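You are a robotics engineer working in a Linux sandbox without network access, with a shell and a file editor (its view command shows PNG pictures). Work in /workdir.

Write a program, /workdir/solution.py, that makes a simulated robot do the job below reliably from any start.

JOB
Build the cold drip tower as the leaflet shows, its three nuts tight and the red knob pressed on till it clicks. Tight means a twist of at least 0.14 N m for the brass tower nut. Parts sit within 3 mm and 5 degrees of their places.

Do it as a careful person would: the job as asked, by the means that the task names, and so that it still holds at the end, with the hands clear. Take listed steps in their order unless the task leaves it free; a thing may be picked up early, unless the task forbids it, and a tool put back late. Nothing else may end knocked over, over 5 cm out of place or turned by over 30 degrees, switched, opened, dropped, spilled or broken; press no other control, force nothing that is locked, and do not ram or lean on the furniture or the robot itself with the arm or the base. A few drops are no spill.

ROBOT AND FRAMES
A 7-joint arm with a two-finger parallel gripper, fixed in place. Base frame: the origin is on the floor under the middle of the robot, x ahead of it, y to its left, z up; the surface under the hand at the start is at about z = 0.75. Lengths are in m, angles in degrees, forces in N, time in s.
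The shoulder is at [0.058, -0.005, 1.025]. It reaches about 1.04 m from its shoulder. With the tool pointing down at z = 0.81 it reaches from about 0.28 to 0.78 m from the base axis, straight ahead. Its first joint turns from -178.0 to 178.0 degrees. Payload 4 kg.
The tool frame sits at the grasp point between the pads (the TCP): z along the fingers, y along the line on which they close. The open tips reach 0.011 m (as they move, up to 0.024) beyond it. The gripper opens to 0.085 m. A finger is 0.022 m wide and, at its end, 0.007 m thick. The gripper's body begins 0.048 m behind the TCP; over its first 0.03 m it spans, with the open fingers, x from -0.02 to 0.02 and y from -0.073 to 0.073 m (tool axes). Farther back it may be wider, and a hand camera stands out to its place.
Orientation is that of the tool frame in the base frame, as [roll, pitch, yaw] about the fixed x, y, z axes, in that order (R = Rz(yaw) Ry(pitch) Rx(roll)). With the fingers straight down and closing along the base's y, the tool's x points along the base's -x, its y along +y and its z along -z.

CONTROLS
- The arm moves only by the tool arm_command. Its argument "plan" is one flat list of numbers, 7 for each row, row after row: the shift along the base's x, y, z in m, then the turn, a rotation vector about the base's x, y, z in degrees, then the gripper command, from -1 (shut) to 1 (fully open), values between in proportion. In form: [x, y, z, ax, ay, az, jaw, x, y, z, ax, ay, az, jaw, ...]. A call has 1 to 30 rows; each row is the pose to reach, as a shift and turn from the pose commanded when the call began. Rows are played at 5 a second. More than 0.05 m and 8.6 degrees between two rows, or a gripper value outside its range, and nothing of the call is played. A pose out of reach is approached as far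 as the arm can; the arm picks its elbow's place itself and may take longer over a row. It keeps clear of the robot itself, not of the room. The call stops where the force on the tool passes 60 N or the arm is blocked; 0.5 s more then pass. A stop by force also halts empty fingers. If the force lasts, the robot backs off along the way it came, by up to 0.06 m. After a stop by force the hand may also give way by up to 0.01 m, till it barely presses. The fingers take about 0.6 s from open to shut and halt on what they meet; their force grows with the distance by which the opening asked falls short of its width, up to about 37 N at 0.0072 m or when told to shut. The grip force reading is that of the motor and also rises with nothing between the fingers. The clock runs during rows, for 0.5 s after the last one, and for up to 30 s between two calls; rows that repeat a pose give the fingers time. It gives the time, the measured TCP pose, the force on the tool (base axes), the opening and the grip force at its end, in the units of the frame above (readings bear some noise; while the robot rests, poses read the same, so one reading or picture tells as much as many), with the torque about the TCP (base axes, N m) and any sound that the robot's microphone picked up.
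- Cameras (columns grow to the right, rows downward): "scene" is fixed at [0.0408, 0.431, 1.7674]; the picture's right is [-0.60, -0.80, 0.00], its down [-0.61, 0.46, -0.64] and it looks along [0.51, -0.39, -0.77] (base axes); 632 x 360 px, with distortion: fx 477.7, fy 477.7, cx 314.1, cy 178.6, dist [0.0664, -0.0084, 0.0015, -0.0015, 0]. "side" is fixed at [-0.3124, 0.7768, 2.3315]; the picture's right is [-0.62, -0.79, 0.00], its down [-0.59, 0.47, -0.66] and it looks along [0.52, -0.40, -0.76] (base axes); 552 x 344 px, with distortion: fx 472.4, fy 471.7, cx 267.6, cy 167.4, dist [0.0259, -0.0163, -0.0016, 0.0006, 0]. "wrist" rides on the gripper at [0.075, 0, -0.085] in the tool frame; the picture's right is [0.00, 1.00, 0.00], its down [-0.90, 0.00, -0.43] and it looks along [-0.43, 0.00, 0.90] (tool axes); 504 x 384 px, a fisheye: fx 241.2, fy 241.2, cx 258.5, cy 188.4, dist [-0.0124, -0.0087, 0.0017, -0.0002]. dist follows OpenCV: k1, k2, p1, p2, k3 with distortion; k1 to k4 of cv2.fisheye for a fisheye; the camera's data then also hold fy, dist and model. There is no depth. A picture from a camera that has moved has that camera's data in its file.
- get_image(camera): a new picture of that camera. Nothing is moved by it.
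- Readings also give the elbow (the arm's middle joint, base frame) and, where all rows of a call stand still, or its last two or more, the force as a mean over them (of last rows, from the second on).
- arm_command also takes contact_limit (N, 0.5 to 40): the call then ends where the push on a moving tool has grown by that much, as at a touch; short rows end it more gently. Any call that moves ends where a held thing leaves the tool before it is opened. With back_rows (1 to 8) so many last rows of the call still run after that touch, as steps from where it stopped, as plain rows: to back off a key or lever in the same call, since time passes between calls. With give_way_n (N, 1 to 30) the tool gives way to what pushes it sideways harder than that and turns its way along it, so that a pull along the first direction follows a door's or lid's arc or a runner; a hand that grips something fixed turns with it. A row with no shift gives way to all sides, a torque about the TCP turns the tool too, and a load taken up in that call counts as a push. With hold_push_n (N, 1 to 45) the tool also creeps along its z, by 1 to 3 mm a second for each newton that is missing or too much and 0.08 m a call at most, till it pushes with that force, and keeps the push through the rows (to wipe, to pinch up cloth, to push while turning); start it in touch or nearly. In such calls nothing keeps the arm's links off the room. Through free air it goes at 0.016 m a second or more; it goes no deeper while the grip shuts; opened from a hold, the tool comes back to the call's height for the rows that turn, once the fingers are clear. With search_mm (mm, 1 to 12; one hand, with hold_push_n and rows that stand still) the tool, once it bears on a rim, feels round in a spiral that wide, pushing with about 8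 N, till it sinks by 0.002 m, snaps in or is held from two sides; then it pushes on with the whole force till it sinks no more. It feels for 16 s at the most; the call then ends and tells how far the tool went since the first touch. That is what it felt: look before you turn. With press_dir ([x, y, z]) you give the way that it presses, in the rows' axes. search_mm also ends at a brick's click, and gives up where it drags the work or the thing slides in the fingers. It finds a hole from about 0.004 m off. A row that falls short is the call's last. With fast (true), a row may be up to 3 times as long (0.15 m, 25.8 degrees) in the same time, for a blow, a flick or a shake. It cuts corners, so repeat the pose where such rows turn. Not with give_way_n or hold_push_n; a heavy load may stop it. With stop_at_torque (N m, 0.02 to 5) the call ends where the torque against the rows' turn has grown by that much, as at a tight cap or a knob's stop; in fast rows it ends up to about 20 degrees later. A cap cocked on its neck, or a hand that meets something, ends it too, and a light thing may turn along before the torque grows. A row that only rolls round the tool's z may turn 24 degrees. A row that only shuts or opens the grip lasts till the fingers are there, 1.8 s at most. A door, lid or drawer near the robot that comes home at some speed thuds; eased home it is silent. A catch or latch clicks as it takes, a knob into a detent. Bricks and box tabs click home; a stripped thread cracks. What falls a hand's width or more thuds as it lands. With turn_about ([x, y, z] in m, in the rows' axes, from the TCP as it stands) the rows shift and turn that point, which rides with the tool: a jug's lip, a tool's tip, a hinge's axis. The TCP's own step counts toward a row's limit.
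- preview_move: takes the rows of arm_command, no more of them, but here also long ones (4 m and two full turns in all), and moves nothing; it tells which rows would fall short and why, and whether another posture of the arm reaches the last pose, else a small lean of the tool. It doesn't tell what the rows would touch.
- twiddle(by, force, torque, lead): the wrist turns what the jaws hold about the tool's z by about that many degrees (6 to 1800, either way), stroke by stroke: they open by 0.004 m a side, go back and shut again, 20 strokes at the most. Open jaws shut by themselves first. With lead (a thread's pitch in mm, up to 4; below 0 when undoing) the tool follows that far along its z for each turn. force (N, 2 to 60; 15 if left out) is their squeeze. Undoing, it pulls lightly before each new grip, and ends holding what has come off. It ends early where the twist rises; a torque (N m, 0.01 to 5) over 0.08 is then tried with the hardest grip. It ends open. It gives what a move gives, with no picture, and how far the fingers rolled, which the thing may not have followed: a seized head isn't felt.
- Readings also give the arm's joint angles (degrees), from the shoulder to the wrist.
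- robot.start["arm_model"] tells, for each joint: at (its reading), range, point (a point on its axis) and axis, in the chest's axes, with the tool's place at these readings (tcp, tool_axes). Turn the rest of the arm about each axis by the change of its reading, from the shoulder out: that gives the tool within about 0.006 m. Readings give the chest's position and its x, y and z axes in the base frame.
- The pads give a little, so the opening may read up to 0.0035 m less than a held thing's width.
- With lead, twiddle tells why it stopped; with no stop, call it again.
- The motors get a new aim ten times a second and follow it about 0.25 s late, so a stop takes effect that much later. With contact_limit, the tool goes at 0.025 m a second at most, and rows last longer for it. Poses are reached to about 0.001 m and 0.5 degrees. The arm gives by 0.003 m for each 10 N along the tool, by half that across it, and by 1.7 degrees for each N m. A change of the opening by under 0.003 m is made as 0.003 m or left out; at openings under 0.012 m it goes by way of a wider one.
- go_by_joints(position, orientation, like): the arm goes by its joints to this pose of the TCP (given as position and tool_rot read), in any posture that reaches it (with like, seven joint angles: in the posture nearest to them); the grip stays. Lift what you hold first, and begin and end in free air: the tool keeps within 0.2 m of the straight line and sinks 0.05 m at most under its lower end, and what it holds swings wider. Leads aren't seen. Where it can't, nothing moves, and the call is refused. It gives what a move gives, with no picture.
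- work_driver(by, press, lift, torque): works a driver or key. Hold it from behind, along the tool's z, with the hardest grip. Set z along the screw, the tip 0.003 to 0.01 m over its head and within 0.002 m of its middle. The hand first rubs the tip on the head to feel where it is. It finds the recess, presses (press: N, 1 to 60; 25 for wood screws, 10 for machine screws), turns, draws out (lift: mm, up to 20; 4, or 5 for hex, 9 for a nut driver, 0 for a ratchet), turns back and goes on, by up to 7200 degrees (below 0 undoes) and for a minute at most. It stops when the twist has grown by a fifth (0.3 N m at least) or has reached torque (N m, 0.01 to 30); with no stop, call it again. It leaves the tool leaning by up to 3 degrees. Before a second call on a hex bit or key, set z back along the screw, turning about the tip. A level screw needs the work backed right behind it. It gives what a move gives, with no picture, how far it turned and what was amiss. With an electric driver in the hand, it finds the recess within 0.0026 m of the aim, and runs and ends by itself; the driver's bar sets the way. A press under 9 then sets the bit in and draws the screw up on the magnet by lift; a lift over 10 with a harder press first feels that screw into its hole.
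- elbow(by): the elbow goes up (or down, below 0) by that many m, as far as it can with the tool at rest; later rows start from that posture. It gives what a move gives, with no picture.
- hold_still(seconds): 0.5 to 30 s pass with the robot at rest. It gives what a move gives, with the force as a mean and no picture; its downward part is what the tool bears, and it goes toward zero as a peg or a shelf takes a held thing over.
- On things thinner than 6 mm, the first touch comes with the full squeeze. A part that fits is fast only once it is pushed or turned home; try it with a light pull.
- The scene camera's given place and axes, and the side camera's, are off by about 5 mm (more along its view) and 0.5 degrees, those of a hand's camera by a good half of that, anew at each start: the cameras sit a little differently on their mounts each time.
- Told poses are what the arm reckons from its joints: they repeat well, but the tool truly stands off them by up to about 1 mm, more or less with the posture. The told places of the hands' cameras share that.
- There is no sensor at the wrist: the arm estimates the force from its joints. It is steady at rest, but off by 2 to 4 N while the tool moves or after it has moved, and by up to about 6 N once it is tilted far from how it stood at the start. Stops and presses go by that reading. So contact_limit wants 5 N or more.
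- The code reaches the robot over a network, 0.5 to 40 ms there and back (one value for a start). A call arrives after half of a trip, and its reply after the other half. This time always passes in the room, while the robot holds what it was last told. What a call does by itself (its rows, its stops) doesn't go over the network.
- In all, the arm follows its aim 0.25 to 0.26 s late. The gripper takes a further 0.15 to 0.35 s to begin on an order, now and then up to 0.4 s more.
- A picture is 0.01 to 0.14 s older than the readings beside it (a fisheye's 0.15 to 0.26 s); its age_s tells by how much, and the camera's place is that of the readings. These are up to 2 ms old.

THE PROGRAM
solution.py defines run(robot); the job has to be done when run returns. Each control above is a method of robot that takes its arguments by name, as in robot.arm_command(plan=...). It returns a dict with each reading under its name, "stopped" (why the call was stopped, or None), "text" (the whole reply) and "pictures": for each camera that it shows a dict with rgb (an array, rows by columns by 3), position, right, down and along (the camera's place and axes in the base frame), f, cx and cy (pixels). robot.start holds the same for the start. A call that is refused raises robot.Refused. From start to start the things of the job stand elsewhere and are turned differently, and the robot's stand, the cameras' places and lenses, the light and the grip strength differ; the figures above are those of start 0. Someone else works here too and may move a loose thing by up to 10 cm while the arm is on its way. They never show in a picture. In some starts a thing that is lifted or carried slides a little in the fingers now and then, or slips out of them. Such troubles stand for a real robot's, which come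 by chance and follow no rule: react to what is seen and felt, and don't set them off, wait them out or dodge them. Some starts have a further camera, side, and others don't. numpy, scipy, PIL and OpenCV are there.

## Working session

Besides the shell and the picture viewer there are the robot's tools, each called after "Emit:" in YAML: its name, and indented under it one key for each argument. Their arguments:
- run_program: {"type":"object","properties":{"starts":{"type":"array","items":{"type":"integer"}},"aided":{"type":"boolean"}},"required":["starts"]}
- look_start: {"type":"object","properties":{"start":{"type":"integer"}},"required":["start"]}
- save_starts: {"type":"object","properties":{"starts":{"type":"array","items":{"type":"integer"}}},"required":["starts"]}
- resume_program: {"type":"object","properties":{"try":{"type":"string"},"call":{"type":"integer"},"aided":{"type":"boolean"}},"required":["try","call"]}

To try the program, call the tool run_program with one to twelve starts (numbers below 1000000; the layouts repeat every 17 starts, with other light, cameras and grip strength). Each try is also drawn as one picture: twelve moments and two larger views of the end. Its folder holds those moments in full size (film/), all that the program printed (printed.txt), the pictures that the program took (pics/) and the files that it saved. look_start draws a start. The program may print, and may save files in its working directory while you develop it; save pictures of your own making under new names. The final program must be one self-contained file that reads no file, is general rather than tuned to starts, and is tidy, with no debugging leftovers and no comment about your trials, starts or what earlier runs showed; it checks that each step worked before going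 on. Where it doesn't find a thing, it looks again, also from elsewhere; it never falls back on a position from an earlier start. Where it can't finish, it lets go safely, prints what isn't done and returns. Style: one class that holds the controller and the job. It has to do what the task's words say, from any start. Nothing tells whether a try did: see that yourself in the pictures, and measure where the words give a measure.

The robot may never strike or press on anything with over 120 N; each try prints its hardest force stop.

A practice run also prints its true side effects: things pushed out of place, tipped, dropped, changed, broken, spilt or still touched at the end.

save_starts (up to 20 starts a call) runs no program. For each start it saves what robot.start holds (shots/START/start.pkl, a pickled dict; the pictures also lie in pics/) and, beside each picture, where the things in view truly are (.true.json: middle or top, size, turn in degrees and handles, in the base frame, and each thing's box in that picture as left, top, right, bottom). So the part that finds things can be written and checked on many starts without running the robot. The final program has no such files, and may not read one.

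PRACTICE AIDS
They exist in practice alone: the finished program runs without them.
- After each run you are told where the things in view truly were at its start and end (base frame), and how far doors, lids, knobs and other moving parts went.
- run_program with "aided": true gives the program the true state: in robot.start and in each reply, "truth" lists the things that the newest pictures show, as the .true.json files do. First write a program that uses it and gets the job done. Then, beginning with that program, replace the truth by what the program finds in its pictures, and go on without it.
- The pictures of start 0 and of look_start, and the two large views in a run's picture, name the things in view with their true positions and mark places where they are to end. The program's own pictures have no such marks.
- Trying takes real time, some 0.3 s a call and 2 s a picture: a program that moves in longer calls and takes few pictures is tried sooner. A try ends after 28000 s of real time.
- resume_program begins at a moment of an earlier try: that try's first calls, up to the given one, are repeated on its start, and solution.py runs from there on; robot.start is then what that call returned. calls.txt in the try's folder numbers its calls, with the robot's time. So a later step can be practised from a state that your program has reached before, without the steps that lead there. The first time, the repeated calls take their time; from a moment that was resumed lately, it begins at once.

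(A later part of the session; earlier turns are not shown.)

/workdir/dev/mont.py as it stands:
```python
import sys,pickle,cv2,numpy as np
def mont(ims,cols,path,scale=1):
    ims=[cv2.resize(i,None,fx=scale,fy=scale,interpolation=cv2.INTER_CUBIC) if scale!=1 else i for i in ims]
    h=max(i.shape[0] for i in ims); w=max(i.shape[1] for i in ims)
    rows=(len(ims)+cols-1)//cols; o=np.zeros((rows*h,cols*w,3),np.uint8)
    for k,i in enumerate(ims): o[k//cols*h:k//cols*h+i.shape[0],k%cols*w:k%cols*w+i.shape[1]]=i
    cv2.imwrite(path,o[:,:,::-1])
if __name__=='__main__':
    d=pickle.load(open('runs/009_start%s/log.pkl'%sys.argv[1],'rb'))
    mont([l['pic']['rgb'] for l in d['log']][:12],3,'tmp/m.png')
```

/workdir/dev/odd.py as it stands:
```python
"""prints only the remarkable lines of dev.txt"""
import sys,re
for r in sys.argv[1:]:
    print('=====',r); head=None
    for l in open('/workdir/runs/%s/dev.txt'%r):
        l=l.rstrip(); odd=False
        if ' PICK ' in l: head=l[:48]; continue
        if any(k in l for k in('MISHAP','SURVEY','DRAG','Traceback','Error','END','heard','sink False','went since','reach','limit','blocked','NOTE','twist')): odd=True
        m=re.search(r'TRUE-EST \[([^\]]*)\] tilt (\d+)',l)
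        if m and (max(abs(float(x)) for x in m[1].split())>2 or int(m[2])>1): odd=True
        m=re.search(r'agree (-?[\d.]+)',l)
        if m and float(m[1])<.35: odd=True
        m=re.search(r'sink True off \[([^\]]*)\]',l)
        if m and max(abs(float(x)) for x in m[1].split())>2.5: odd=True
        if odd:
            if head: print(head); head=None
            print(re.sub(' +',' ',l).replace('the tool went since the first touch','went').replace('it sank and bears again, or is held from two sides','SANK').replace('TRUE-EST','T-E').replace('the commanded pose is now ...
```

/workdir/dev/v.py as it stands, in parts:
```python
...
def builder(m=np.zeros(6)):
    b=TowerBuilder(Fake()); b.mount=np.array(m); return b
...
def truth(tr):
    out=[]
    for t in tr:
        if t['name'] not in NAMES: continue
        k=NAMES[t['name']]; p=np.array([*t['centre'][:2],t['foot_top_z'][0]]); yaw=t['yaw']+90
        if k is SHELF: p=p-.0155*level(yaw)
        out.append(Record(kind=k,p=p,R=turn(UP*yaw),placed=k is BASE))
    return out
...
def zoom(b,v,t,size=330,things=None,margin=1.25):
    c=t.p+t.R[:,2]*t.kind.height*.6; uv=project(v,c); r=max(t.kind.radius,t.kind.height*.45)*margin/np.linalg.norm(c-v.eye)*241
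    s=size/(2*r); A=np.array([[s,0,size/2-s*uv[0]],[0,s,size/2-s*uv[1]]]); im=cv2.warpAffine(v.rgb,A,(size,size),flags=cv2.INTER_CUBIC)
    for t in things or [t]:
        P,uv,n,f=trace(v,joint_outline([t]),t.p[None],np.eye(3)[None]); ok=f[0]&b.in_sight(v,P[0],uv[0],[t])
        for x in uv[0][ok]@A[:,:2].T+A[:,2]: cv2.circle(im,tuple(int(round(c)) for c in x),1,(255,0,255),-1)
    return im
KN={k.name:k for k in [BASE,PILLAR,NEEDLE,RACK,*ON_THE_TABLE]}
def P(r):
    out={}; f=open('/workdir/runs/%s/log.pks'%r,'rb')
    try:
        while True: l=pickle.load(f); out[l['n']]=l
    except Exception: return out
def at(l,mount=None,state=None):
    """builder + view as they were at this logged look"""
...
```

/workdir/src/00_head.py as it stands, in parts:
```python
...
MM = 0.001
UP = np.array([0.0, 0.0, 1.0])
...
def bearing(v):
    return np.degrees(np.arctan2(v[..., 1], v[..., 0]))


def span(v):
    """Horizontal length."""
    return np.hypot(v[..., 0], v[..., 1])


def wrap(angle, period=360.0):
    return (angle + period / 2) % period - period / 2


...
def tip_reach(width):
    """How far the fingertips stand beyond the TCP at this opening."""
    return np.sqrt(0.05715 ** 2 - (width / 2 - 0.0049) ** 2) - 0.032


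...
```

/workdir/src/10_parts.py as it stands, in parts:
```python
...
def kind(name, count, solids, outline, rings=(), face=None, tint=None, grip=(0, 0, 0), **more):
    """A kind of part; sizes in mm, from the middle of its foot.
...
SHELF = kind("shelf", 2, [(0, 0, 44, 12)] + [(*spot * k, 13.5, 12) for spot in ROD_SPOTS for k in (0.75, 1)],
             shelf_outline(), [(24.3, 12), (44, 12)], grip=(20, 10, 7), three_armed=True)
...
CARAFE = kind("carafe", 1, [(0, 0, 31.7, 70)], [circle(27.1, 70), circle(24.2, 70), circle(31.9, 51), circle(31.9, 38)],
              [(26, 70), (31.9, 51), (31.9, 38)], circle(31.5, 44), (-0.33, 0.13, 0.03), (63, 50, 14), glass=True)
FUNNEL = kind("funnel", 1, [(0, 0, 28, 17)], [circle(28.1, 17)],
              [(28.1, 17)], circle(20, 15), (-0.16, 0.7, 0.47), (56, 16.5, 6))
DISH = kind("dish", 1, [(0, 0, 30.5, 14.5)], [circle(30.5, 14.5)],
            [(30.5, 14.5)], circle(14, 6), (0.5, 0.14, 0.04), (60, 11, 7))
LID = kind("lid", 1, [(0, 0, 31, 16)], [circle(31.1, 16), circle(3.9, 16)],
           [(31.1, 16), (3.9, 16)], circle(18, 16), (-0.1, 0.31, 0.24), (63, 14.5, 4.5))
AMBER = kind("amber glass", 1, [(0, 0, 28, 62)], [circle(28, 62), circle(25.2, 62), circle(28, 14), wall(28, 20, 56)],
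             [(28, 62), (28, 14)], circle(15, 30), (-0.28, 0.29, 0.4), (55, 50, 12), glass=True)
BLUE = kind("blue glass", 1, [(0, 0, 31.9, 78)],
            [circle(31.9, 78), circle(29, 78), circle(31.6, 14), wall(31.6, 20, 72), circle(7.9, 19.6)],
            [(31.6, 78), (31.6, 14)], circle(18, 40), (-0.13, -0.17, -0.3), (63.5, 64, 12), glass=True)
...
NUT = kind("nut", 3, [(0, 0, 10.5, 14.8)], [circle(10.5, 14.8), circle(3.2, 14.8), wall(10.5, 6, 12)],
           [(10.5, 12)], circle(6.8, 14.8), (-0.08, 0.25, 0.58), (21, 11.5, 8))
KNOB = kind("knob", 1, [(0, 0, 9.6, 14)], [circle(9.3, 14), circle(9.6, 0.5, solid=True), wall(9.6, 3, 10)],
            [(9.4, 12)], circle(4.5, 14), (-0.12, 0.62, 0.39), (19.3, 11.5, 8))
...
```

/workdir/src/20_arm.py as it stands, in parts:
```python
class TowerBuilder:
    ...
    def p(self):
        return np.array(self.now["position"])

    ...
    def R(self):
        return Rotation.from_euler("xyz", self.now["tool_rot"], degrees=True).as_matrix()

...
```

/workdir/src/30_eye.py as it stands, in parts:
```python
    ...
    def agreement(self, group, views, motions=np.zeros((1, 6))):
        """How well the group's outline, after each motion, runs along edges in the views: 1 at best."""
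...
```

```bash
cd /workdir && python3 dev/odd.py 023_start24 023_start29; grep -h "real" runs/023_start24/dev.txt | sed 's/\[.*\]//' | tr '\n' ';' | cut -c1-900
```

```text
===== 023_start24
 0 SURVEY from #1
  70 PICK nut [ 473.  -312.3] lean 0 gap 12.0 [-
 122 DRAG [-102.3 62.7 0. ] gap 12.0
 149 MISHAP stopped in row 16: the held thing left the tool; 
 152 SURVEY from #25
 201 DRAG [-65.8 35.9 0. ] gap 12.0
 240 > out of reach, approached as far as the arm can: row 15 (row 15: joint 4 at its end (1 is at the shoulder); short by 0.006 m and 0.0 degrees) tcp [ 448.6 -315.4 810
 244 > out of reach, approached as far as the arm can: row 2 (row 2: joint 4 at its end (1 is at the shoulder); short by 0.008 m and 0.0 degrees) tcp [ 446.2 -318.1 833.2
 256 #39 confirm base 1 agree 0.60 moved [ 7.3 -1.4] 5.1 T-E [3.2 0.9 0. ] tilt 0 yaw 1.6
 256 PICK carafe [ 342.9 -388.6] lean -5 gap 12.
 280 #44 sight agree 0.56 base agree 0.56 moved [0.2 0.1] off base [0. 0.] T-E [3. 0.8 0. ] tilt 0 yaw 1.9
 280 in hand agree 0.71>0.71 moved [ 0.1 0.1 -0.1] turn(tool) [0. 0. 0.] w63.7 T-E [-2.7 0.3 0.4] tilt 0
 311 > went: [0.0031, -0.0019, -0.0037] foot [ 523.8 -354.7 766.2] F [8.2 5.8 7.1] w63.7
 312 sink True off [ 3.9 -1. 0.1] F [ 8.6 6.1 11.9]
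 320 part carafe agree 0.82 moved [-0.2 0. ] T-E [-2.2 -2.1 0. ] tilt 0
 320 PICK funnel [ 154.3 -613.8] lean -5 gap 12.
 345 #50 sight agree 0.68 carafe agree 0.72 moved [ 0.2 -0.1] off base [-0.2 -0. ] T-E [-2.4 -1.9 0. ] tilt 0
 361 > went: [-0.003, -0.0004, -0.0072] | stopped in row 5: SANK foot [ 522.1 -353.5 828.7] F [-1.4 0.8 1.1] w54.9
 429 PICK pillar [ 484.9 -109.5] lean 58 gap 12.
 481 part pillar agree 0.33 moved [ 0.6 -0.2] T-E [-1.1 0.2 0. ] tilt 0
 733 PICK pillar [ 505.  -157.5] lean 25 gap 12.
 754 #104 sight agree 0.71 base agree 0.54 moved [0.5 0. ] off base [0. 0.] T-E [-2.3 0.8 0. ] tilt 0 yaw 0.1
 808 PICK shelf [ 744.9 -216. ] lean 15 gap 12.0
 845 #117 confirm base 14 agree 0.68 moved [ 0.4 -0.2] -0.0 T-E [-2.1 1.2 0. ] tilt 0 yaw -0.1
 845 PICK nut [541.7  87.1] lean 0 gap 12.0 [10.
 871 #122 sight agree 0.58 base agree 0.45 moved [ 0.3 -0.1] off base [0. 0.] T-E [-2.3 1.2 0. ] tilt 0 yaw -0.3
 894 > went: [0.0007, -0.0089, 0.0005] foot [ 533.8 -424.3 996.7] F [ 3.2 -5.3 6.1] w20.3
 894 sink False off [-0.5 -8.7 1.2] F [ 3.2 -5.3 6.1]
 896 MISHAP the tower is no longer where it was seen
 898 > stopped in row 2: the arm was blocked foot [ 533. -423. 997.9] F [ 1.5 -3.3 -6.1] w20.3
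 901 MISHAP in recovery stopped in row 7: the held thing left the tool; 
 904 SURVEY from #124
 962 PICK nut [ 265.1 -425.9] lean 0 gap 12.0 [-
1010 > went: [-0.0009, 0.0001, -0.0006] foot [ 554.7 -422.8 1010.2] F [ 2.7 -0.3 7.4] w20.3
1028 > went: [-0.0009, 0.0, -0.0002] foot [ 553.2 -422.4 1010. ] F [-0.9 -0.5 7.9] w20.3
1030 sink False off [-1.1 0.2 14.5] F [-1. 0.3 1.2]
1031 #143 sight agree 0.55 base agree 0.43 moved [ 0.4 -0.1] off base [0. 0.] T-E [-2.3 0.3 0. ] tilt 0 yaw -0.6
1052 > went: [-0.0009, -0.0003, -0.0002] foot [ 554.9 -422.8 1010.2] F [-1.1 -1.9 7.8] w20.3
1070 > went: [0.0006, 0.0011, -0.0001] foot [ 556.7 -420.7 1010.3] F [-0.2 -2.9 7.6] w20.3
1072 sink False off [ 0.9 1.6 14.8] F [ 1.6 -2.7 0.4]
1074 #144 sight agree 0.56 base agree 0.44 moved [0. 0.] off base [0. 0.] T-E [-2.3 0.3 0. ] tilt 0 yaw -0.5
1095 > went: [0.0004, 0.0005, -0.0001] foot [ 556.3 -422.3 1010.6] F [-2.3 -3. 6.9] w20.3
1114 > went: [-0.0004, 0.0002, -0.0001] foot [ 557.2 -421.4 1010.5] F [-0.9 -3. 6.6] w20.3
1115 sink False off [ 1.4 1. 15. ] F [ 1.1 -1.9 0.2]
1116 MISHAP the nut does not go into its place
1133 SURVEY from #147
1180 PICK nut [ 265.5 -426. ] lean 0 gap 12.0 [-
1229 > went: [0.0005, 0.0014, -0.0001] foot [ 556. -421.6 1010.4] F [-1.3 -3.8 6.3] w20.3
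1248 > went: [0.0001, -0.0004, 0.0] foot [ 556. -422.2 1010.3] F [-1.7 -0.4 6.1] w20.3
1249 sink False off [ 0.4 0.7 14.8] F [ 0.3 -1. -0.8]
1251 #165 sight agree 0.56 base agree 0.46 moved [ 0.1 -0.1] off base [0. 0.] T-E [-2.1 0.7 0. ] tilt 0 yaw -0.4
1271 > went: [-0.001, -0.0004, -0.0003] foot [ 554.5 -422.8 1010.1] F [-0.8 -2.4 5.6] w20.3
1290 > went: [-0.0013, -0.0002, -0.0001] foot [ 555.4 -422.1 1010. ] F [-1. -2.9 7.5] w20.3
1291 sink False off [ 0.8 1. 14.5] F [ 0.7 -2.2 -0.5]
1293 #166 sight agree 0.55 base agree 0.46 moved [ 0. -0.1] off base [0. 0.] T-E [-2.1 0.8 0. ] tilt 0 yaw -0.4
1313 > went: [0.0, 0.0005, -0.0001] foot [ 555.1 -422.5 1010.1] F [ 0.1 -3.2 7. ] w20.3
1332 > went: [-0.0001, 0.0004, -0.0001] foot [ 556.6 -421.6 1009.8] F [-1.7 -3.5 6.5] w20.3
1333 sink False off [ 0.9 1.3 14.3] F [ 0.5 -2. 0. ]
1334 MISHAP the nut does not go into its place
1352 SURVEY from #169
1394 PICK nut [ 266.4 -427.4] lean 0 gap 12.0 [-
1440 > went: [-0.0003, 0.0012, -0.0003] foot [ 554.7 -421. 1009.8] F [-2.4 -2.9 5.8] w20.3
1459 > went: [0.0001, -0.0001, -0.0001] foot [ 555.9 -421.5 1009.7] F [-1.7 -1.6 7.1] w20.3
1460 sink False off [ 1.1 1. 14.3] F [ 0.8 -1.9 -0.3]
1482 > went: [0.0003, 0.0006, -0.0002] foot [ 554.9 -421.7 1009.5] F [-2.4 -2.2 6.9] w20.3
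1501 > went: [-0.0001, -0.0001, 0.0] foot [ 556. -421.6 1009.5] F [-1.2 -1.6 7.2] w20.3
1502 sink False off [ 1.4 1.3 14. ] F [ 0.6 -2. 0.3]
1526 > went: [-0.0002, -0.0003, -0.0001] foot [ 554.5 -423.1 1009.2] F [-1.4 -0.9 6.1] w20.3
1545 > went: [0.0001, 0.0004, -0.0001] foot [ 556.4 -422. 1009.3] F [-1.7 -2.9 6.9] w20.3
1546 sink False off [ 1.5 1.2 13.8] F [ 0.3 -2.9 -0.6]
1547 MISHAP the nut does not go into its place
1564 SURVEY from #191
1614 PICK nut [ 266.8 -426.8] lean 0 gap 12.0 [-
1645 #209 sight agree 0.53 base agree 0.44 moved [ 0.5 -0.1] off base [0. 0.] T-E [-2.2 0.8 0. ] tilt 0 yaw 0.2
1665 > went: [-0.0019, -0.0002, -0.0001] foot [ 553. -423. 1009.9] F [ 1.2 -4. 6.7] w20.3
1684 > went: [-0.0014, -0.0002, 0.0] foot [ 552.9 -422.6 1009.8] F [ 1.7 -2.5 6.1] w20.3
1685 sink False off [-1.2 0.3 14.3] F [ 2.1 -2.6 -0.9]
1687 #210 sight agree 0.52 base agree 0.41 moved [ 0.3 -0.2] off base [0. 0.] T-E [-2.5 1. 0. ] tilt 0 yaw 0.2
1707 > went: [-0.0012, -0.0006, -0.0001] foot [ 554.6 -423.4 1009.5] F [ 3.8 -4.4 7.3] w20.3
1726 > went: [-0.0009, -0.0006, -0.0001] foot [ 553.8 -422.2 1009.3] F [ 2.5 -2.4 7.2] w20.3
1727 sink False off [-1.7 1. 13.8] F [ 1.7 -1.2 -0.1]
1729 #211 sight agree 0.50 base agree 0.38 moved [0.3 0.2] off base [0. 0.] T-E [-2.8 0.8 0. ] tilt 0 yaw 0.1
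1749 > went: [0.0014, 0.0005, -0.0007] foot [ 557.2 -422.8 1008.5] F [ 0.1 -0.6 6.6] w20.3
1768 > went: [0.0007, -0.0008, -0.0006] foot [ 556.4 -424.6 1007.8] F [-0.3 -0.7 6.4] w20.3
1769 sink False off [ 1. -1.1 12.4] F [ 0.6 -1.5 0.2]
1770 MISHAP the nut does not go into its place
1775 > out of reach, approached as far as the arm can: row 1 (row 1: joint 4, 6 at its end (1 is at the shoulder); short by 0.012 m and 1.0 degrees) foot [ 556.2 -421.8 1
1775 END real 4799
===== 023_start29
 0 SURVEY from #1
  90 PICK nut [ 516.2 -432.5] lean 0 gap 12.0 [-
 141 DRAG [-69.5 -57.2 0. ] gap 12.0
 176 PICK knob [ 452.  -432.7] lean 0 gap 12.0 [
 212 DRAG [-80.5 -40.2 0. ] gap 12.0
 274 PICK filter [ 288.7 -574. ] lean 0 gap 12.0
 295 in hand agree 0.26>0.28 moved [ 0. -0.2 -0.1] turn(tool) [-0. 0.1 -0. ] w11.2 T-E [ 0.1 0.4 -5.2] tilt 0
 318 > went: [-0.0012, 0.0005, -0.0001] foot [ -35.3 -572.8 755.4] F [ 1.4 -2.7 6. ] w11.2
 336 > went: [-0.0014, 0.0012, -0.0002] foot [ -36.7 -572.6 755.1] F [-2. 0.1 6.9] w11.2
 338 sink False off [-2.8 -0.6 5.1] F [-0.5 -0.5 -0.4]
 338 MISHAP the filter could not be put down
 344 in hand agree 0.41>0.44 moved [ 0.1 -0.3 -0.3] turn(tool) [-0. 0.1 -0. ] w11.2 T-E [-0.7 0.7 -4.9] tilt 1
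 368 > went: [-0.0018, 0.0003, -0.0006] foot [ 287.3 -575.1 754.7] F [ 1.4 -0.9 6.6] w11.2
 386 > went: [-0.0005, 0.0002, -0.0002] foot [ 286.7 -573.4 754.5] F [ 0.4 -1.7 7.3] w11.2
 387 sink False off [-1.4 2.6 4.4] F [ 0.2 -0.6 -0.4]
 387 MISHAP in recovery the filter could not be put down
 390 MISHAP in recovery stopped in row 1: the held thing left the tool; 
 393 SURVEY from #46
 512 PICK nut [ 430.  -337.8] lean 0 gap 12.0 [-
 546 DRAG [-241.2 -43.2 0. ] gap 12.0
 578 DRAG [-195. -3.2 0. ] gap 12.0
 602 MISHAP stopped in row 29: the held thing left the tool; 
 605 SURVEY from #80
 661 DRAG [-53.5 52.6 0. ] gap 12.0
 710 #94 confirm base 1 agree 0.61 moved [-0.1 -5.5] -3.5 T-E [2.6 1.7 0. ] tilt 0 yaw -2.0
 710 PICK carafe [ 118.8 -358.5] lean -5 gap 12.
 717 #95 confirm carafe 1 agree 0.45 moved [ 0.8 -2.5] 0.0 T-E [ -85.6 -102. 0. ] tilt 0
 721 #96 confirm carafe 1 agree 0.28 moved [-0.1 -2.3] 0.0 T-E [-85.5 -99.7 0. ] tilt 0
 725 MISHAP the fingers did not close on the carafe
 729 SURVEY from #97
 780 PICK carafe [ 118.1 -357.8] lean -5 gap 12.
 799 #111 confirm carafe 1 agree 0.49 moved [ 0.1 -3.1] 0.0 T-E [ -84.2 -102.1 0. ] tilt 0
 803 #112 confirm carafe 1 agree 0.28 moved [ 0.9 -2.1] 0.0 T-E [ -85.1 -100. 0. ] tilt 0
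 806 MISHAP the fingers did not close on the carafe
 810 SURVEY from #113
 908 PICK funnel [ 342.5 -299.9] lean -5 gap 12.
 956 > went: [0.001, -0.0038, -0.0015] foot [ 468.1 -428.7 828.5] F [2. 1.5 5. ] w56.0
 957 sink True off [ 0.5 -3.7 -0.7] F [ 1.3 2.3 11.2]
1089 PICK pillar [ 609.  -170.9] lean 58 gap 12.
1129 > went: [-0.0018, 0.0003, -0.08] foot [ 459.5 -362.8 910.1] F [ 1.9 -1.9 -3.8] w16.3
1273 PICK dish [ 129.3 -548.7] lean 0 gap 12.0 [
1290 #177 lifted agree 0.06 T-E [ 0.6 -0.7 -6.2] tilt 0
1296 in hand agree 0.06>0.06 moved [ 0. -0. -0.1] turn(tool) [ 0. 0. -0.] w59.2 T-E [ 1.3 -0.3 -6.3] tilt 0
1321 > went: [0.0011, -0.0033, -0.002] foot [ 471.1 -426. 926.8] F [0.6 0.3 6.6] w57.9
1340 > went: [-0.0016, -0.001, -0.002] foot [ 468.7 -426.5 924.3] F [ 1.7 -1.4 7. ] w57.9
1341 sink True off [-1.1 -3.1 0.9] F [ 2.2 -2.4 11.8]
1384 PICK pillar [ 606.4 -243.2] lean 25 gap 12.
1400 #189 lifted agree 0.56 T-E [ 0. 0.4 -4.1] tilt 1
1405 in hand agree 0.25>0.38 moved [-0.3 0.5 -0.1] turn(tool) [-0. -0.5 0. ] w16.3 T-E [-0.7 0.1 -3.9] tilt 0
1416 sink True off [-0.3 -0.1 4. ] F [ 0.3 -2.6 -1.3]
1498 PICK nut [ 455.5 -176.4] lean 0 gap 12.0 [-
1529 > went: [-0.0005, -0.0001, -0.0084] | stopped in row 5: SANK foot [ 525.9 -447.3 995.2] F [ 1.6 -0.5 -0.9] w20.5
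1705 PICK knob [ 223.1 -392.5] lean 8 gap 12.0 [
1732 > heard: snap | 'snap' foot [ 468.6 -424.3 1063. ] F [ 0.7 -1. 15.2] w19.5
1738 END real 1898
  70 PICK nut  real 73 call 56; 256 PICK carafe  real 192 call 158; 320 PICK funnel  real 254 call 189; 368 PICK pillar  real 302 call 221; 429 PICK pillar  real 354 call 254; 481 PICK pillar  real 406 call 286; 534 PICK shelf  real 454 call 318; 573 PICK amber glass  real 491 call 348; 616 PICK filter  real 530 call 378; 654 PICK dish  real 575 call 406; 692 PICK pillar  real 614 call 435; 733 PICK pillar  real 707 call 465; 771 PICK pillar  real 777 call 494; 808 PICK shelf  real 830 call 523; 845 PICK nut  real 882 call 553; 962 PICK nut  real 1160 call 635;1180 PICK nut  real 2060 call 737;1394 PICK nut  real 2989 call 839;1614 PICK nut  real 3839 call 944;1775 END real 4799;
```

```bash
cd /workdir && c(){ sed 's/  */ /g; s/TRUE-EST/T-E/; s/the commanded pose is now the measured one//' | cut -c1-200; }; grep -A7 "DRAG" runs/023_start29/dev.txt | grep -v "by joints" | c | head -50; grep mount runs/023_start{19,24,29}/dev.txt | c | cut -c1-100
```

```text
 141 DRAG [-69.5 -57.2 0. ] gap 12.0
 166 > stopped in row 12: TOUCH tcp [ 598.1 -461.4 810.7] F [-3.1 -3.9 -0.5] w6.1
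 176 #25 confirm base 1 agree 0.83 moved [ 0.9 -0.1] 0.0 T-E [-0.1 -0.5 0. ] tilt 0 yaw 0.5
 176 PICK knob [ 452. -432.7] lean 0 gap 12.0 [-48. 49. -0. 73. 0. 58. -2.] real 153 call 106
 184 #26 confirm knob 1 agree 0.70 moved [-0.3 0.3] -0.0 
 187 #27 confirm knob 1 agree 0.73 moved [-0.3 0.1] -0.0 
 191 gripped traced 23 grip-plan [ 0.1 -0.2 -0.3]
 192 #29 lifted agree 0.48 
--
 212 DRAG [-80.5 -40.2 0. ] gap 12.0
 234 > stopped in row 11: TOUCH tcp [ 566.5 -467.1 807.5] F [-5.4 -2.3 -0.5] w6.1
 244 #33 confirm base 1 agree 0.85 moved [ 1.7 -0.5] 0.7 T-E [-0.3 -0.5 0. ] tilt 0 yaw -0.2
 244 PICK carafe [ 356.8 -503.3] lean 0 gap 12.0 [-60. 46. -0. 71. 0. 63. -0.] real 196 call 149
 250 #34 confirm carafe 1 agree 0.67 moved [ 1.1 -1.8] -0.0 T-E [-0.9 0.1 0. ] tilt 0
 254 #35 confirm carafe 1 agree 0.63 moved [-0. -0.1] -0.0 T-E [-0.9 0.2 0. ] tilt 0
 259 gripped T-E [-0.2 1.1 0. ] tilt 0 traced 165 grip-plan [-0.3 0.4 0.2]
 260 #37 lifted agree 0.71 T-E [-0.4 1. 0.2] tilt 0
--
 546 DRAG [-241.2 -43.2 0. ] gap 12.0
 568 > stopped in row 15: TOUCH tcp [ 519.9 -469.7 809.1] F [-4.5 -2.3 0. ] w6.1
 578 #78 confirm base 1 agree 0.81 moved [ 2. -1.1] 0.8 T-E [-1. -0.4 0. ] tilt 0 yaw 0.1
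 578 DRAG [-195. -3.2 0. ] gap 12.0
 602 > stopped in row 29: the held thing left the tool tcp [ 386.2 -472. 810.9] F [ 1.2 -3.3 -3.2] w0.0
 602 MISHAP stopped in row 29: the held thing left the tool; 
 605 SURVEY from #80
 661 mount [ 0. 2.1 -2.7 2.2 1. -0. ] base 0.633 pill 0.73 pill 0.72 pill 0.67 pill 0.67 pill 0.67 pill 0.65 need 0.49 shel 0.91 shel 0.87 cara 0.47 funn 0.88 dish 0.96 lid 0.82 blue 0.46 filt 0.62 nu
 661 DRAG [-53.5 52.6 0. ] gap 12.0
 710 #94 confirm base 1 agree 0.61 moved [-0.1 -5.5] -3.5 T-E [2.6 1.7 0. ] tilt 0 yaw -2.0
 710 PICK carafe [ 118.8 -358.5] lean -5 gap 12.0 [-81. 25. -0. 113. 0. 47. 1.] real 566 call 431
 717 #95 confirm carafe 1 agree 0.45 moved [ 0.8 -2.5] 0.0 T-E [ -85.6 -102. 0. ] tilt 0
 721 #96 confirm carafe 1 agree 0.28 moved [-0.1 -2.3] 0.0 T-E [-85.5 -99.7 0. ] tilt 0
 725 MISHAP the fingers did not close on the carafe
 729 SURVEY from #97
runs/023_start19/dev.txt: 81 mount [-0.3 -1.6 -2.2 -2.2 -2.1 -0.7] base 0.688 pill 0.69 pill 0.68 pi
runs/023_start19/dev.txt: 218 mount [-0.7 -1.8 -2.7 -2. -2.1 -1.3] base 0.594 pill 0.70 pill 0.68 pi
runs/023_start19/dev.txt:1021 mount [-0.5 -2.5 -2.6 -2.4 -1.9 -0.9] base 0.572 need 0.44 lid 0.80 bl
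runs/023_start19/dev.txt:1096 mount [-0.6 -2.5 -2.9 -2.2 -1.9 -0.9] base 0.572 need 0.48 lid 0.82 bl
runs/023_start19/dev.txt:1168 mount [-0.1 -2.5 -2.8 -2.5 -2.1 -0.2] base 0.572 need 0.47 lid 0.83 bl
runs/023_start19/dev.txt:1244 mount [ 0.3 -2.8 -2.8 -2.5 -2.1 -0.1] base 0.572 need 0.43 lid 0.75 bl
runs/023_start19/dev.txt:1318 mount [-0.3 -2.7 -2.8 -2.6 -1.9 -0.5] base 0.572 need 0.45 lid 0.82 bl
runs/023_start24/dev.txt: 70 mount [-1.5 -0.7 6.8 -1. -1.8 -0.9] base 0.675 pill 0.64 pill 0.64 pill
runs/023_start24/dev.txt: 201 mount [-1.7 -1.6 6.2 -1.6 -1.8 -1.2] base 0.632 pill 0.66 pill 0.63 pi
runs/023_start24/dev.txt: 962 mount [-1.5 -1.8 6.2 -1. -1.9 -1.2] base 0.601 need 0.45 lid 0.81 blue
runs/023_start24/dev.txt:1180 mount [-1.2 -2.2 6.1 -1.7 -1.6 -0.3] base 0.601 need 0.48 lid 0.76 blu
runs/023_start24/dev.txt:1394 mount [-1.7 -2.6 5.7 -2.1 -1.5 -0.8] base 0.601 need 0.47 lid 0.78 blu
runs/023_start24/dev.txt:1614 mount [-1.4 -2.8 6.2 -1.9 -1.8 -0.8] base 0.601 need 0.45 lid 0.81 blu
runs/023_start29/dev.txt: 90 mount [ 0.3 3. -2.4 2.4 1.1 0.3] base 0.704 pill 0.71 pill 0.70 pill 0.
runs/023_start29/dev.txt: 436 mount [-0. 2.7 -2.9 2.6 1. -0.1] base 0.704 pill 0.71 pill 0.69 pill 0
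runs/023_start29/dev.txt: 661 mount [ 0. 2.1 -2.7 2.2 1. -0. ] base 0.633 pill 0.73 pill 0.72 pill 0
runs/023_start29/dev.txt: 780 mount [ 1.1 2.6 -2.5 2.3 0.7 0.9] base 0.588 pill 0.72 pill 0.71 pill 
runs/023_start29/dev.txt: 853 mount [ 0. 2.8 -2.7 2.4 1. 0. ] base 0.588 pill 0.73 pill 0.70 pill 0.
```

View /workdir/runs/023_start24/film.png

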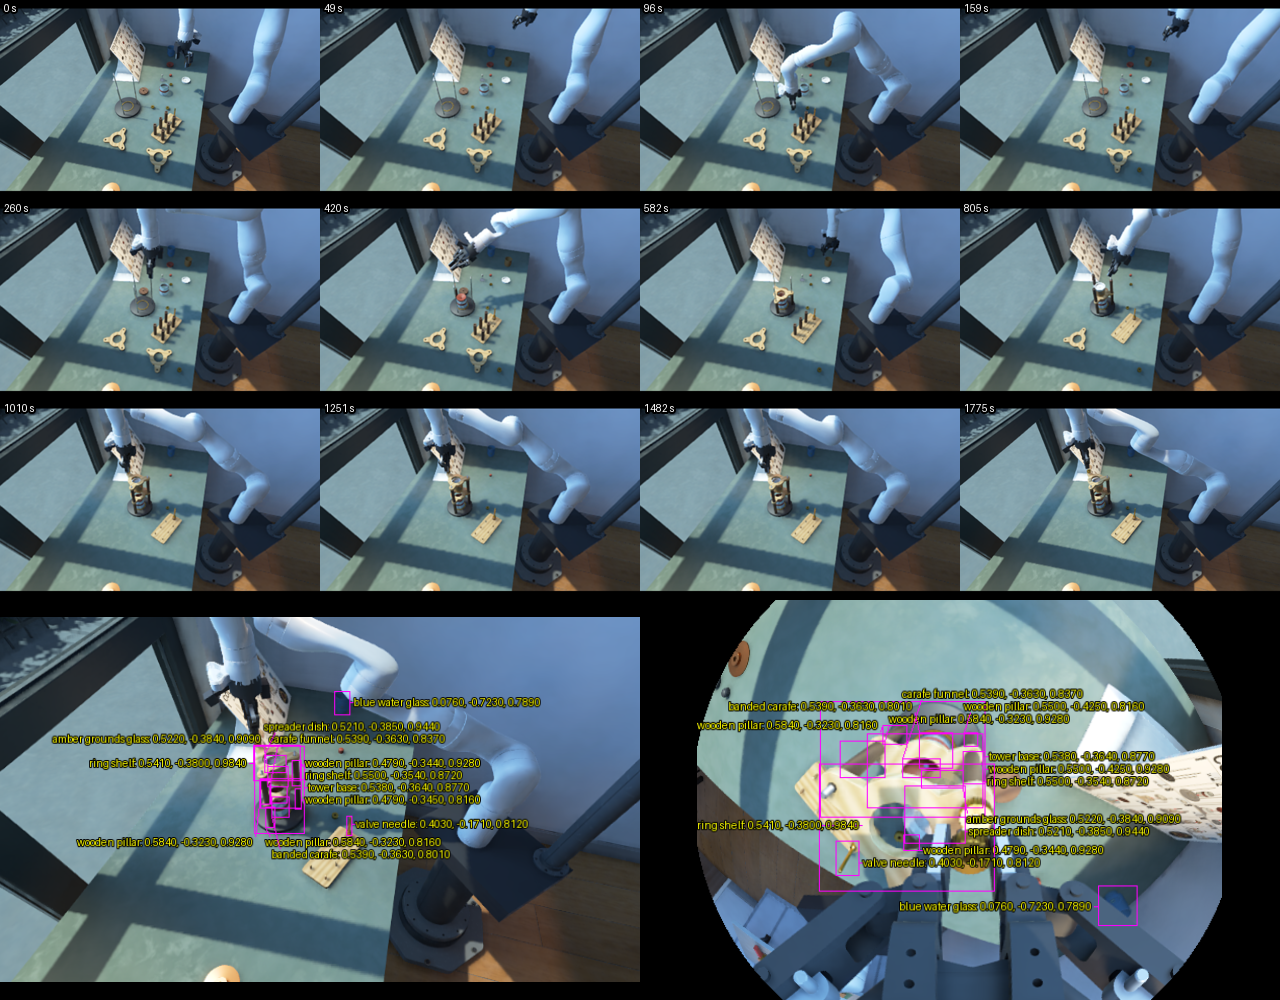

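```bash
cd /workdir/dev && cat > t14.py <<'E'
from v import *
r,name=sys.argv[1:3]; G=P(r); last=None
for n,l in G.items():
    c=[x for x in l['truth'] if name in x['name']]
    if c:
        x=np.r_[np.array(c[0]['centre'])*1e3,c[0]['yaw'],c[0]['tilt']]
        if last is None or np.abs(x-last)[:3].max()>1.5: print(n,l['tag'],int(l['clock']),x); last=x
E
python3 t14.py 023_start24 amber; python3 t14.py 023_start24 "tower base"; echo; python3 t14.py 023_start29 "tower base"; python3 t14.py 023_start29 "banded"; python3 t14.py 023_start29 "amber";  sed -n '/ 845 PICK/,/ 904 SURVEY/p' ../runs/023_start24/dev.txt | sed 's/  */ /g' | cut -c1-170; sed -n '/ 122 DRAG/,/ 152 SURVEY/p' ../runs/023_start24/dev.txt | sed 's/  */ /g' | cut -c1-170
```

```text
1 survey 5 [  29. -549.  781.  117.    0.]
79 lifted 592 [  29. -549.  833.  117.    0.]
80 held 600 [ 525. -353. 1047.  135.    0.]
81 inspect 616 [ 524. -354.  895.  135.    0.]
123 held 896 [ 526. -366.  896.  135.    2.]
124 survey 913 [ 523. -383.  909.  171.    0.]
1 survey 5 [ 609. -391.  877.  -42.    0.]
25 survey 159 [ 568. -375.  877.  -49.    0.]
39 drag 256 [ 523. -353.  877.  -52.    0.]
123 held 896 [ 526. -365.  878.  -52.    2.]
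124 survey 913 [ 538. -362.  877.  -46.    0.]

1 survey 19 [ 647. -388.  877.   50.    0.]
25 drag 176 [ 635. -407.  877.   37.    0.]
33 drag 244 [ 619. -427.  877.   20.    0.]
78 drag 578 [ 583. -446.  877.    1.    0.]
80 survey 615 [ 485. -468.  877.  -15.    0.]
94 drag 710 [ 467. -423.  877.    8.    0.]
1 survey 19 [ 357. -505.  785.   86.    0.]
37 lifted 260 [ 358. -504.  845.   86.    0.]
38 held 265 [  35. -463.  844.   52.    0.]
39 after 274 [  34. -463.  785.   52.    0.]
129 lifted 880 [  35. -463.  845.   52.    0.]
130 held 887 [ 468. -422. 1051.   65.    0.]
131 inspect 907 [ 468. -423.  801.   65.    0.]
137 inspect 964 [ 467. -425.  801.   71.    0.]
209 inspect 1535 [ 469. -425.  801.   71.    0.]
1 survey 19 [ 118. -357.  781.  130.    0.]
165 lifted 1207 [ 118. -357.  834.  130.    0.]
166 held 1214 [ 469. -424. 1046. -177.    0.]
167 inspect 1230 [ 469. -423.  895.  180.    0.]
179 inspect 1347 [ 468. -425.  895. -163.    0.]
 845 PICK nut [541.7 87.1] lean 0 gap 12.0 [10. 39. -0. 95. 0. 45. -0.] real 882 call 553
 853 by joints True [ 20. -5. 34. 1. -31. -5. 26.]
 854 #118 confirm nut 1 agree 0.73 moved [-0.3 -0.6] -0.0 
 858 #119 confirm nut 1 agree 0.72 moved [-0.1 -0. ] 0.0 
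 862 gripped traced 33 grip-plan [0.9 0. 0.2]
 863 #121 lifted agree 0.65 
 871 #122 sight agree 0.58 base agree 0.45 moved [ 0.3 -0.1] off base [0. 0.] TRUE-EST [-2.3 1.2 0. ] tilt 0 yaw -0.3
 871 in hand agree 0.64>0.68 moved [-0. 0.1 0.3] turn(tool) [-0. 0. -0.] w22.1 
 873 down to [ 0. -0.4 13.4]
 875 > stopped in row 6: TOUCH foot [ 535. -415.3 1004.4] F [-0.1 -1.6 1.4] w22.1
 876 > stopped in row 4: TOUCH foot [ 533.8 -415.6 1003.9] F [-0.1 -0.9 0.9] w22.1
 894 > the tool went since the first touch: [0.0007, -0.0089, 0.0005] foot [ 533.8 -424.3 996.7] F [ 3.2 -5.3 6.1] w20.3
 894 sink False off [-0.5 -8.7 1.2] F [ 3.2 -5.3 6.1]
 896 MISHAP the tower is no longer where it was seen
 898 > stopped in row 2: the arm was blocked foot [ 533. -423. 997.9] F [ 1.5 -3.3 -6.1] w20.3
 901 > stopped in row 7: the held thing left the tool foot [ 556.4 -334.5 1080.7] F [1.6 1.4 1.6] w0.0
 901 MISHAP in recovery stopped in row 7: the held thing left the tool; the commanded pose is now the measured one
 904 SURVEY from #124
 122 DRAG [-102.3 62.7 0. ] gap 12.0
 149 > stopped in row 16: the held thing left the tool tcp [ 474.4 -331.2 812.4] F [ 4.7 0. -1.1] w0.0
 149 MISHAP stopped in row 16: the held thing left the tool; the commanded pose is now the measured one
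 152 SURVEY from #25
```

```bash
cd /workdir/dev && cat mont.py; cat > t15.py <<'E'
from v import *
G=P('023_start19'); ims=[]
for n in (131,132,125,126,119,120):
    l=G[n]; b,v=at(l); t=min([t for t in b.things if t.kind is NUT],key=lambda t:span(t.p-b.p)); print(n,l['tag'],b.agreement([t],[v]))
    ims.append(zoom(b,v,t,300,margin=2))
cv2.imwrite('/tmp/a.png',np.hstack(ims[:4])[...,::-1])
E
python3 t15.py
```

```text
import sys,pickle,cv2,numpy as np
def mont(ims,cols,path,scale=1):
    ims=[cv2.resize(i,None,fx=scale,fy=scale,interpolation=cv2.INTER_CUBIC) if scale!=1 else i for i in ims]
    h=max(i.shape[0] for i in ims); w=max(i.shape[1] for i in ims)
    rows=(len(ims)+cols-1)//cols; o=np.zeros((rows*h,cols*w,3),np.uint8)
    for k,i in enumerate(ims): o[k//cols*h:k//cols*h+i.shape[0],k%cols*w:k%cols*w+i.shape[1]]=i
    cv2.imwrite(path,o[:,:,::-1])
if __name__=='__main__':
    d=pickle.load(open('runs/009_start%s/log.pkl'%sys.argv[1],'rb'))
    mont([l['pic']['rgb'] for l in d['log']][:12],3,'tmp/m.png')
131 pick [0.21]
132 pick [0.18]
125 pick [0.66]
126 pick [0.6]
119 pick [0.69]
120 pick [0.71]
```

```bash
cd /workdir/dev && cat > t15.py <<'E'
from v import *
G=P('023_start19'); ims=[]
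for n in (131,132,125,126):
    l=G[n]; b,v=at(l); t=min([t for t in b.things if t.kind is NUT],key=lambda t:span(t.p-b.p))
    ims.append(zoom(b,v,t,250,margin=2))
cv2.imwrite('/tmp/a.png',np.vstack([np.hstack(ims),cv2.resize(np.hstack([G[131]['pic']['rgb'],G[132]['pic']['rgb']]),(1000,380))])[...,::-1])
E
python3 t15.py
```

```text
(no output)
```

View /tmp/a.png

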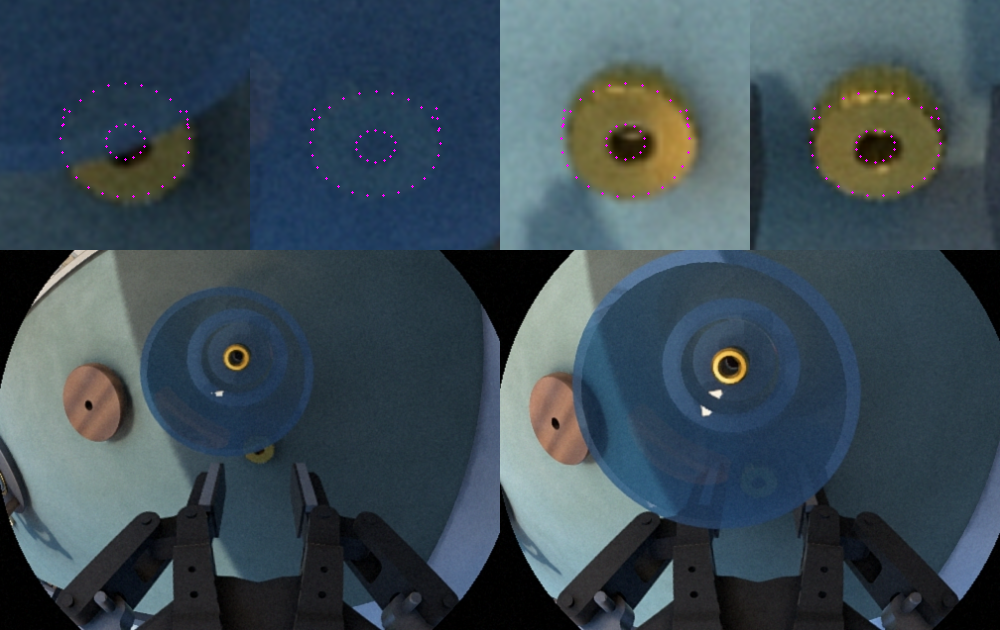

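```bash
cd /workdir/dev && cat > t16.py <<'E'
from v import *
import glob
best={}
for r in ['023_start18','023_start20','023_start22','023_start19']:
  G=P(r)
  for n,l in G.items():
    b=builder(l['mount']); pic=l['pic']; eye=np.array(pic['position']); al=np.array(pic['along'])
    for x in l['things']:
        k=KN[x[0]]
        if k in (FUNNEL,DISH,LID,AMBER,BLUE,CARAFE,KNOB,NUT) and not x[3] and not x[4]:
            d=x[1]+UP*k.height/2-eye; dist=np.linalg.norm(d); el=-d[2]/dist
            if d@al/dist>.62 and (d@np.array(pic['down']))/dist<.15:
                sc=dist*(0.25+el)**1.5
                if sc<best.get(k.name,(9,))[0]: best[k.name]=(sc,l,x)
ims=[]
for k,(sc,l,x) in best.items():
    b,v=at(l); t=Record(kind=KN[k],p=x[1],R=x[2]); ims.append(zoom(b,v,t,300,things=[Record(kind=KNOB,p=t.p*0,R=t.R)],margin=1.3))
mont(ims,4,'/tmp/a.png')
E
python3 t16.py
```

```text
(no output)
```

View /tmp/a.png

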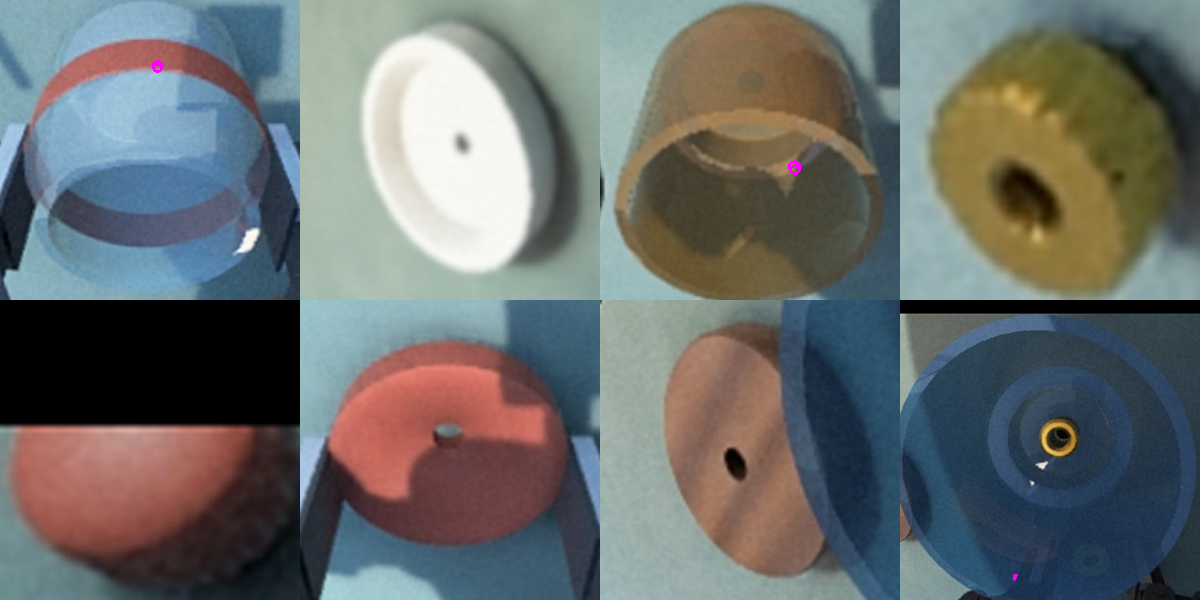

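```bash
cd /workdir/dev && cat > t17.py <<'E'
from v import *
rows=[]
for r in sys.argv[1:]:
  G=P(r); ref=None
  for n,l in G.items():
    if not any(x[4] for x in l['things']) or l['traced'] is None: continue
    b,v=at(l); t=b.held; x,y,z=b.R.T
    pads=b.p+z*(tip_reach(b.width)-t.kind.grip_depth/2)
    sw=lambda a,d: np.r_[np.cross(a*np.radians(d),t.p-pads),a*d]
    down=np.r_[-t.R[:,2]*MM,0,0,0]; across=np.r_[np.cross(y,t.R[:,2])*MM,0,0,0]
    c=[(x_,u) for x_ in l['truth'] for u in truth([x_]) if u.kind is t.kind]; te=None
    if c:
        x_,u=min(c,key=lambda c:np.linalg.norm(c[1].p-t.p)); te=(x_['centre'][2]-(t.p[2]+t.kind.height/2))*1e3,x_['tilt'],wrap(bearing(u.R[:,0])-bearing(t.R[:,0]),120) if t.kind is SHELF else 0
    ds=np.arange(-4,12.1,.5); a=b.agreement([t],[v],np.outer(ds,down)); a0=a[np.abs(ds)<=1].max()
    G2=np.array([(d,s,w,ac) for d in np.arange(-4,12.1,.5) for s in np.arange(-8,8.1,1) for w in (np.arange(-8,8.1,1) if t.kind is SHELF else [0]) for ac in [0]])
    a2=b.agreement([t],[v],G2@np.array([down,sw(y,1),sw(z,1),across])); near=(np.abs(G2)<=1).all(1)
    slid=te and (abs(te[0])>1.5 or te[1]>1 or abs(te[2])>1.5)
    if slid or a2.max()-a2[near].max()>.03:
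        print(r[4:],n,l['tag'],t.kind.name[:6],'true',te and np.round(te,1),'1D %.2f>%.2f at %.1f'%(a0,a.max(),ds[a.argmax()]),'| ND %.2f>%.2f at'%(a2[near].max(),a2.max()),G2[a2.argmax()][:3])
    rows.append(1)
print(len(rows))
E
python3 t17.py 023_start{18,19,20,22,24,29}
```

```text
start18 46 held pillar true [-0.6  0.   0. ] 1D 0.69>0.73 at 3.0 | ND 0.70>0.73 at [3. 0. 0.]
start18 58 held amber  true [-3.4  1.   0. ] 1D 0.22>0.62 at 4.0 | ND 0.28>0.62 at [4. 0. 0.]
start18 64 held filter true [-0.4  0.   0. ] 1D 0.42>0.44 at -3.5 | ND 0.43>0.48 at [8. 2. 0.]
start18 76 held dish true [-0.3  0.   0. ] 1D 0.57>0.57 at 0.0 | ND 0.58>0.75 at [ 2.5 -8.   0. ]
start18 88 held pillar true [0.9 1.  0. ] 1D 0.36>0.52 at -4.0 | ND 0.40>0.52 at [-4.  0.  0.]
start18 99 lifted shelf true [ 0.7  0.  -3.8] 1D 0.35>0.35 at 0.0 | ND 0.39>0.57 at [-4. -4.  5.]
start18 100 held shelf true [ 0.4  0.  -3.4] 1D 0.33>0.33 at 0.5 | ND 0.37>0.63 at [-4. -4.  5.]
start18 112 held nut true None 1D 0.38>0.38 at 0.0 | ND 0.40>0.43 at [0.5 8.  0. ]
start19 93 held dish true [-0.  0.  0.] 1D 0.54>0.54 at 0.0 | ND 0.54>0.69 at [ 2.5 -8.   0. ]
start19 99 held pillar true [-0.1  0.   0. ] 1D 0.54>0.54 at 0.0 | ND 0.54>0.63 at [6.5 8.  0. ]
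start20 29 lifted funnel true [0. 0. 0.] 1D 0.67>0.67 at 0.5 | ND 0.67>0.74 at [ 3. -8.  0.]
start20 48 held pillar true [0. 0. 0.] 1D 0.71>0.75 at 3.0 | ND 0.71>0.75 at [3. 0. 0.]
start20 85 lifted dish true [-0.5  0.   0. ] 1D 0.65>0.65 at 0.0 | ND 0.65>0.69 at [ 6.5 -6.   0. ]
start20 86 held dish true [-0.6  0.   0. ] 1D 0.56>0.56 at 1.0 | ND 0.56>0.59 at [ 7. -6.  0.]
start20 92 held pillar true [0.2 0.  0. ] 1D 0.59>0.59 at 1.5 | ND 0.59>0.68 at [6. 8. 0.]
start22 70 held filter true [-0.2  1.   0. ] 1D 0.58>0.58 at 0.0 | ND 0.60>0.65 at [10. -5.  0.]
start22 82 held pillar true [0.4 0.  0. ] 1D 0.58>0.59 at 2.0 | ND 0.58>0.62 at [8.5 6.  0. ]
start22 93 lifted pillar true [0.2 0.  0. ] 1D 0.68>0.71 at 3.0 | ND 0.68>0.72 at [4. 1. 0.]
start22 106 held nut true None 1D 0.49>0.49 at 1.0 | ND 0.50>0.56 at [1. 6. 0.]
start22 124 held nut true None 1D 0.44>0.44 at 0.0 | ND 0.44>0.51 at [1.5 8.  0. ]
start24 92 held dish true [0.2 0.  0. ] 1D 0.57>0.57 at -0.5 | ND 0.58>0.74 at [ 2. -8.  0.]
start24 98 held pillar true [-0.5  0.   0. ] 1D 0.54>0.54 at 0.5 | ND 0.54>0.58 at [6.5 8.  0. ]
start24 123 held nut true None 1D 0.44>0.63 at 2.5 | ND 0.45>0.65 at [3. 2. 0.]
start24 143 held nut true None 1D 0.62>0.67 at -1.5 | ND 0.65>0.69 at [-1.5  2.   0. ]
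start29 22 held nut true None 1D 0.55>0.55 at 0.0 | ND 0.56>0.60 at [1. 6. 0.]
start29 44 held filter true [-5.3  0.   0. ] 1D 0.33>0.46 at 4.5 | ND 0.41>0.49 at [4. 2. 0.]
start29 45 held filter true [-5.2  1.   0. ] 1D 0.46>0.54 at 4.5 | ND 0.48>0.61 at [ 5. -1.  0.]
start29 63 held filter true [0.1 1.  0. ] 1D 0.41>0.44 at -2.5 | ND 0.42>0.49 at [-4.  2.  0.]
start29 74 lifted nut true None 1D 0.42>0.42 at 0.0 | ND 0.42>0.52 at [0. 8. 0.]
start29 177 lifted dish true [-6.2  0.   0. ] 1D 0.08>0.70 at 6.0 | ND 0.14>0.70 at [6. 0. 0.]
start29 178 held dish true [-6.4  0.   0. ] 1D 0.10>0.53 at 6.5 | ND 0.12>0.59 at [ 9.5 -8.   0. ]
start29 184 held pillar true [0.7 0.  0. ] 1D 0.69>0.69 at -0.5 | ND 0.69>0.73 at [8.5 7.  0. ]
start29 189 lifted pillar true [-4.1  1.   0. ] 1D 0.64>0.75 at 4.5 | ND 0.68>0.75 at [4.5 0.  0. ]
start29 190 held pillar true [-4.  0.  0.] 1D 0.31>0.47 at 5.0 | ND 0.45>0.54 at [ 4.5 -1.   0. ]
start29 196 held pillar true [-0.4  1.   0. ] 1D 0.58>0.60 at -2.5 | ND 0.59>0.62 at [-3. -1.  0.]
start29 207 lifted nut true None 1D 0.52>0.52 at 0.5 | ND 0.53>0.61 at [1.5 8.  0. ]
start29 208 held nut true None 1D 0.51>0.51 at 0.0 | ND 0.51>0.59 at [0.5 7.  0. ]
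start29 231 lifted needle true [-0.  0.  0.] 1D 0.48>0.50 at -2.5 | ND 0.48>0.51 at [ 8. -3.  0.]
start29 238 held lid true None 1D 0.62>0.62 at 0.0 | ND 0.62>0.66 at [ 3. -8.  0.]
start29 244 held knob true None 1D 0.36>0.36 at -0.5 | ND 0.37>0.44 at [-1.5  8.   0. ]
263
```

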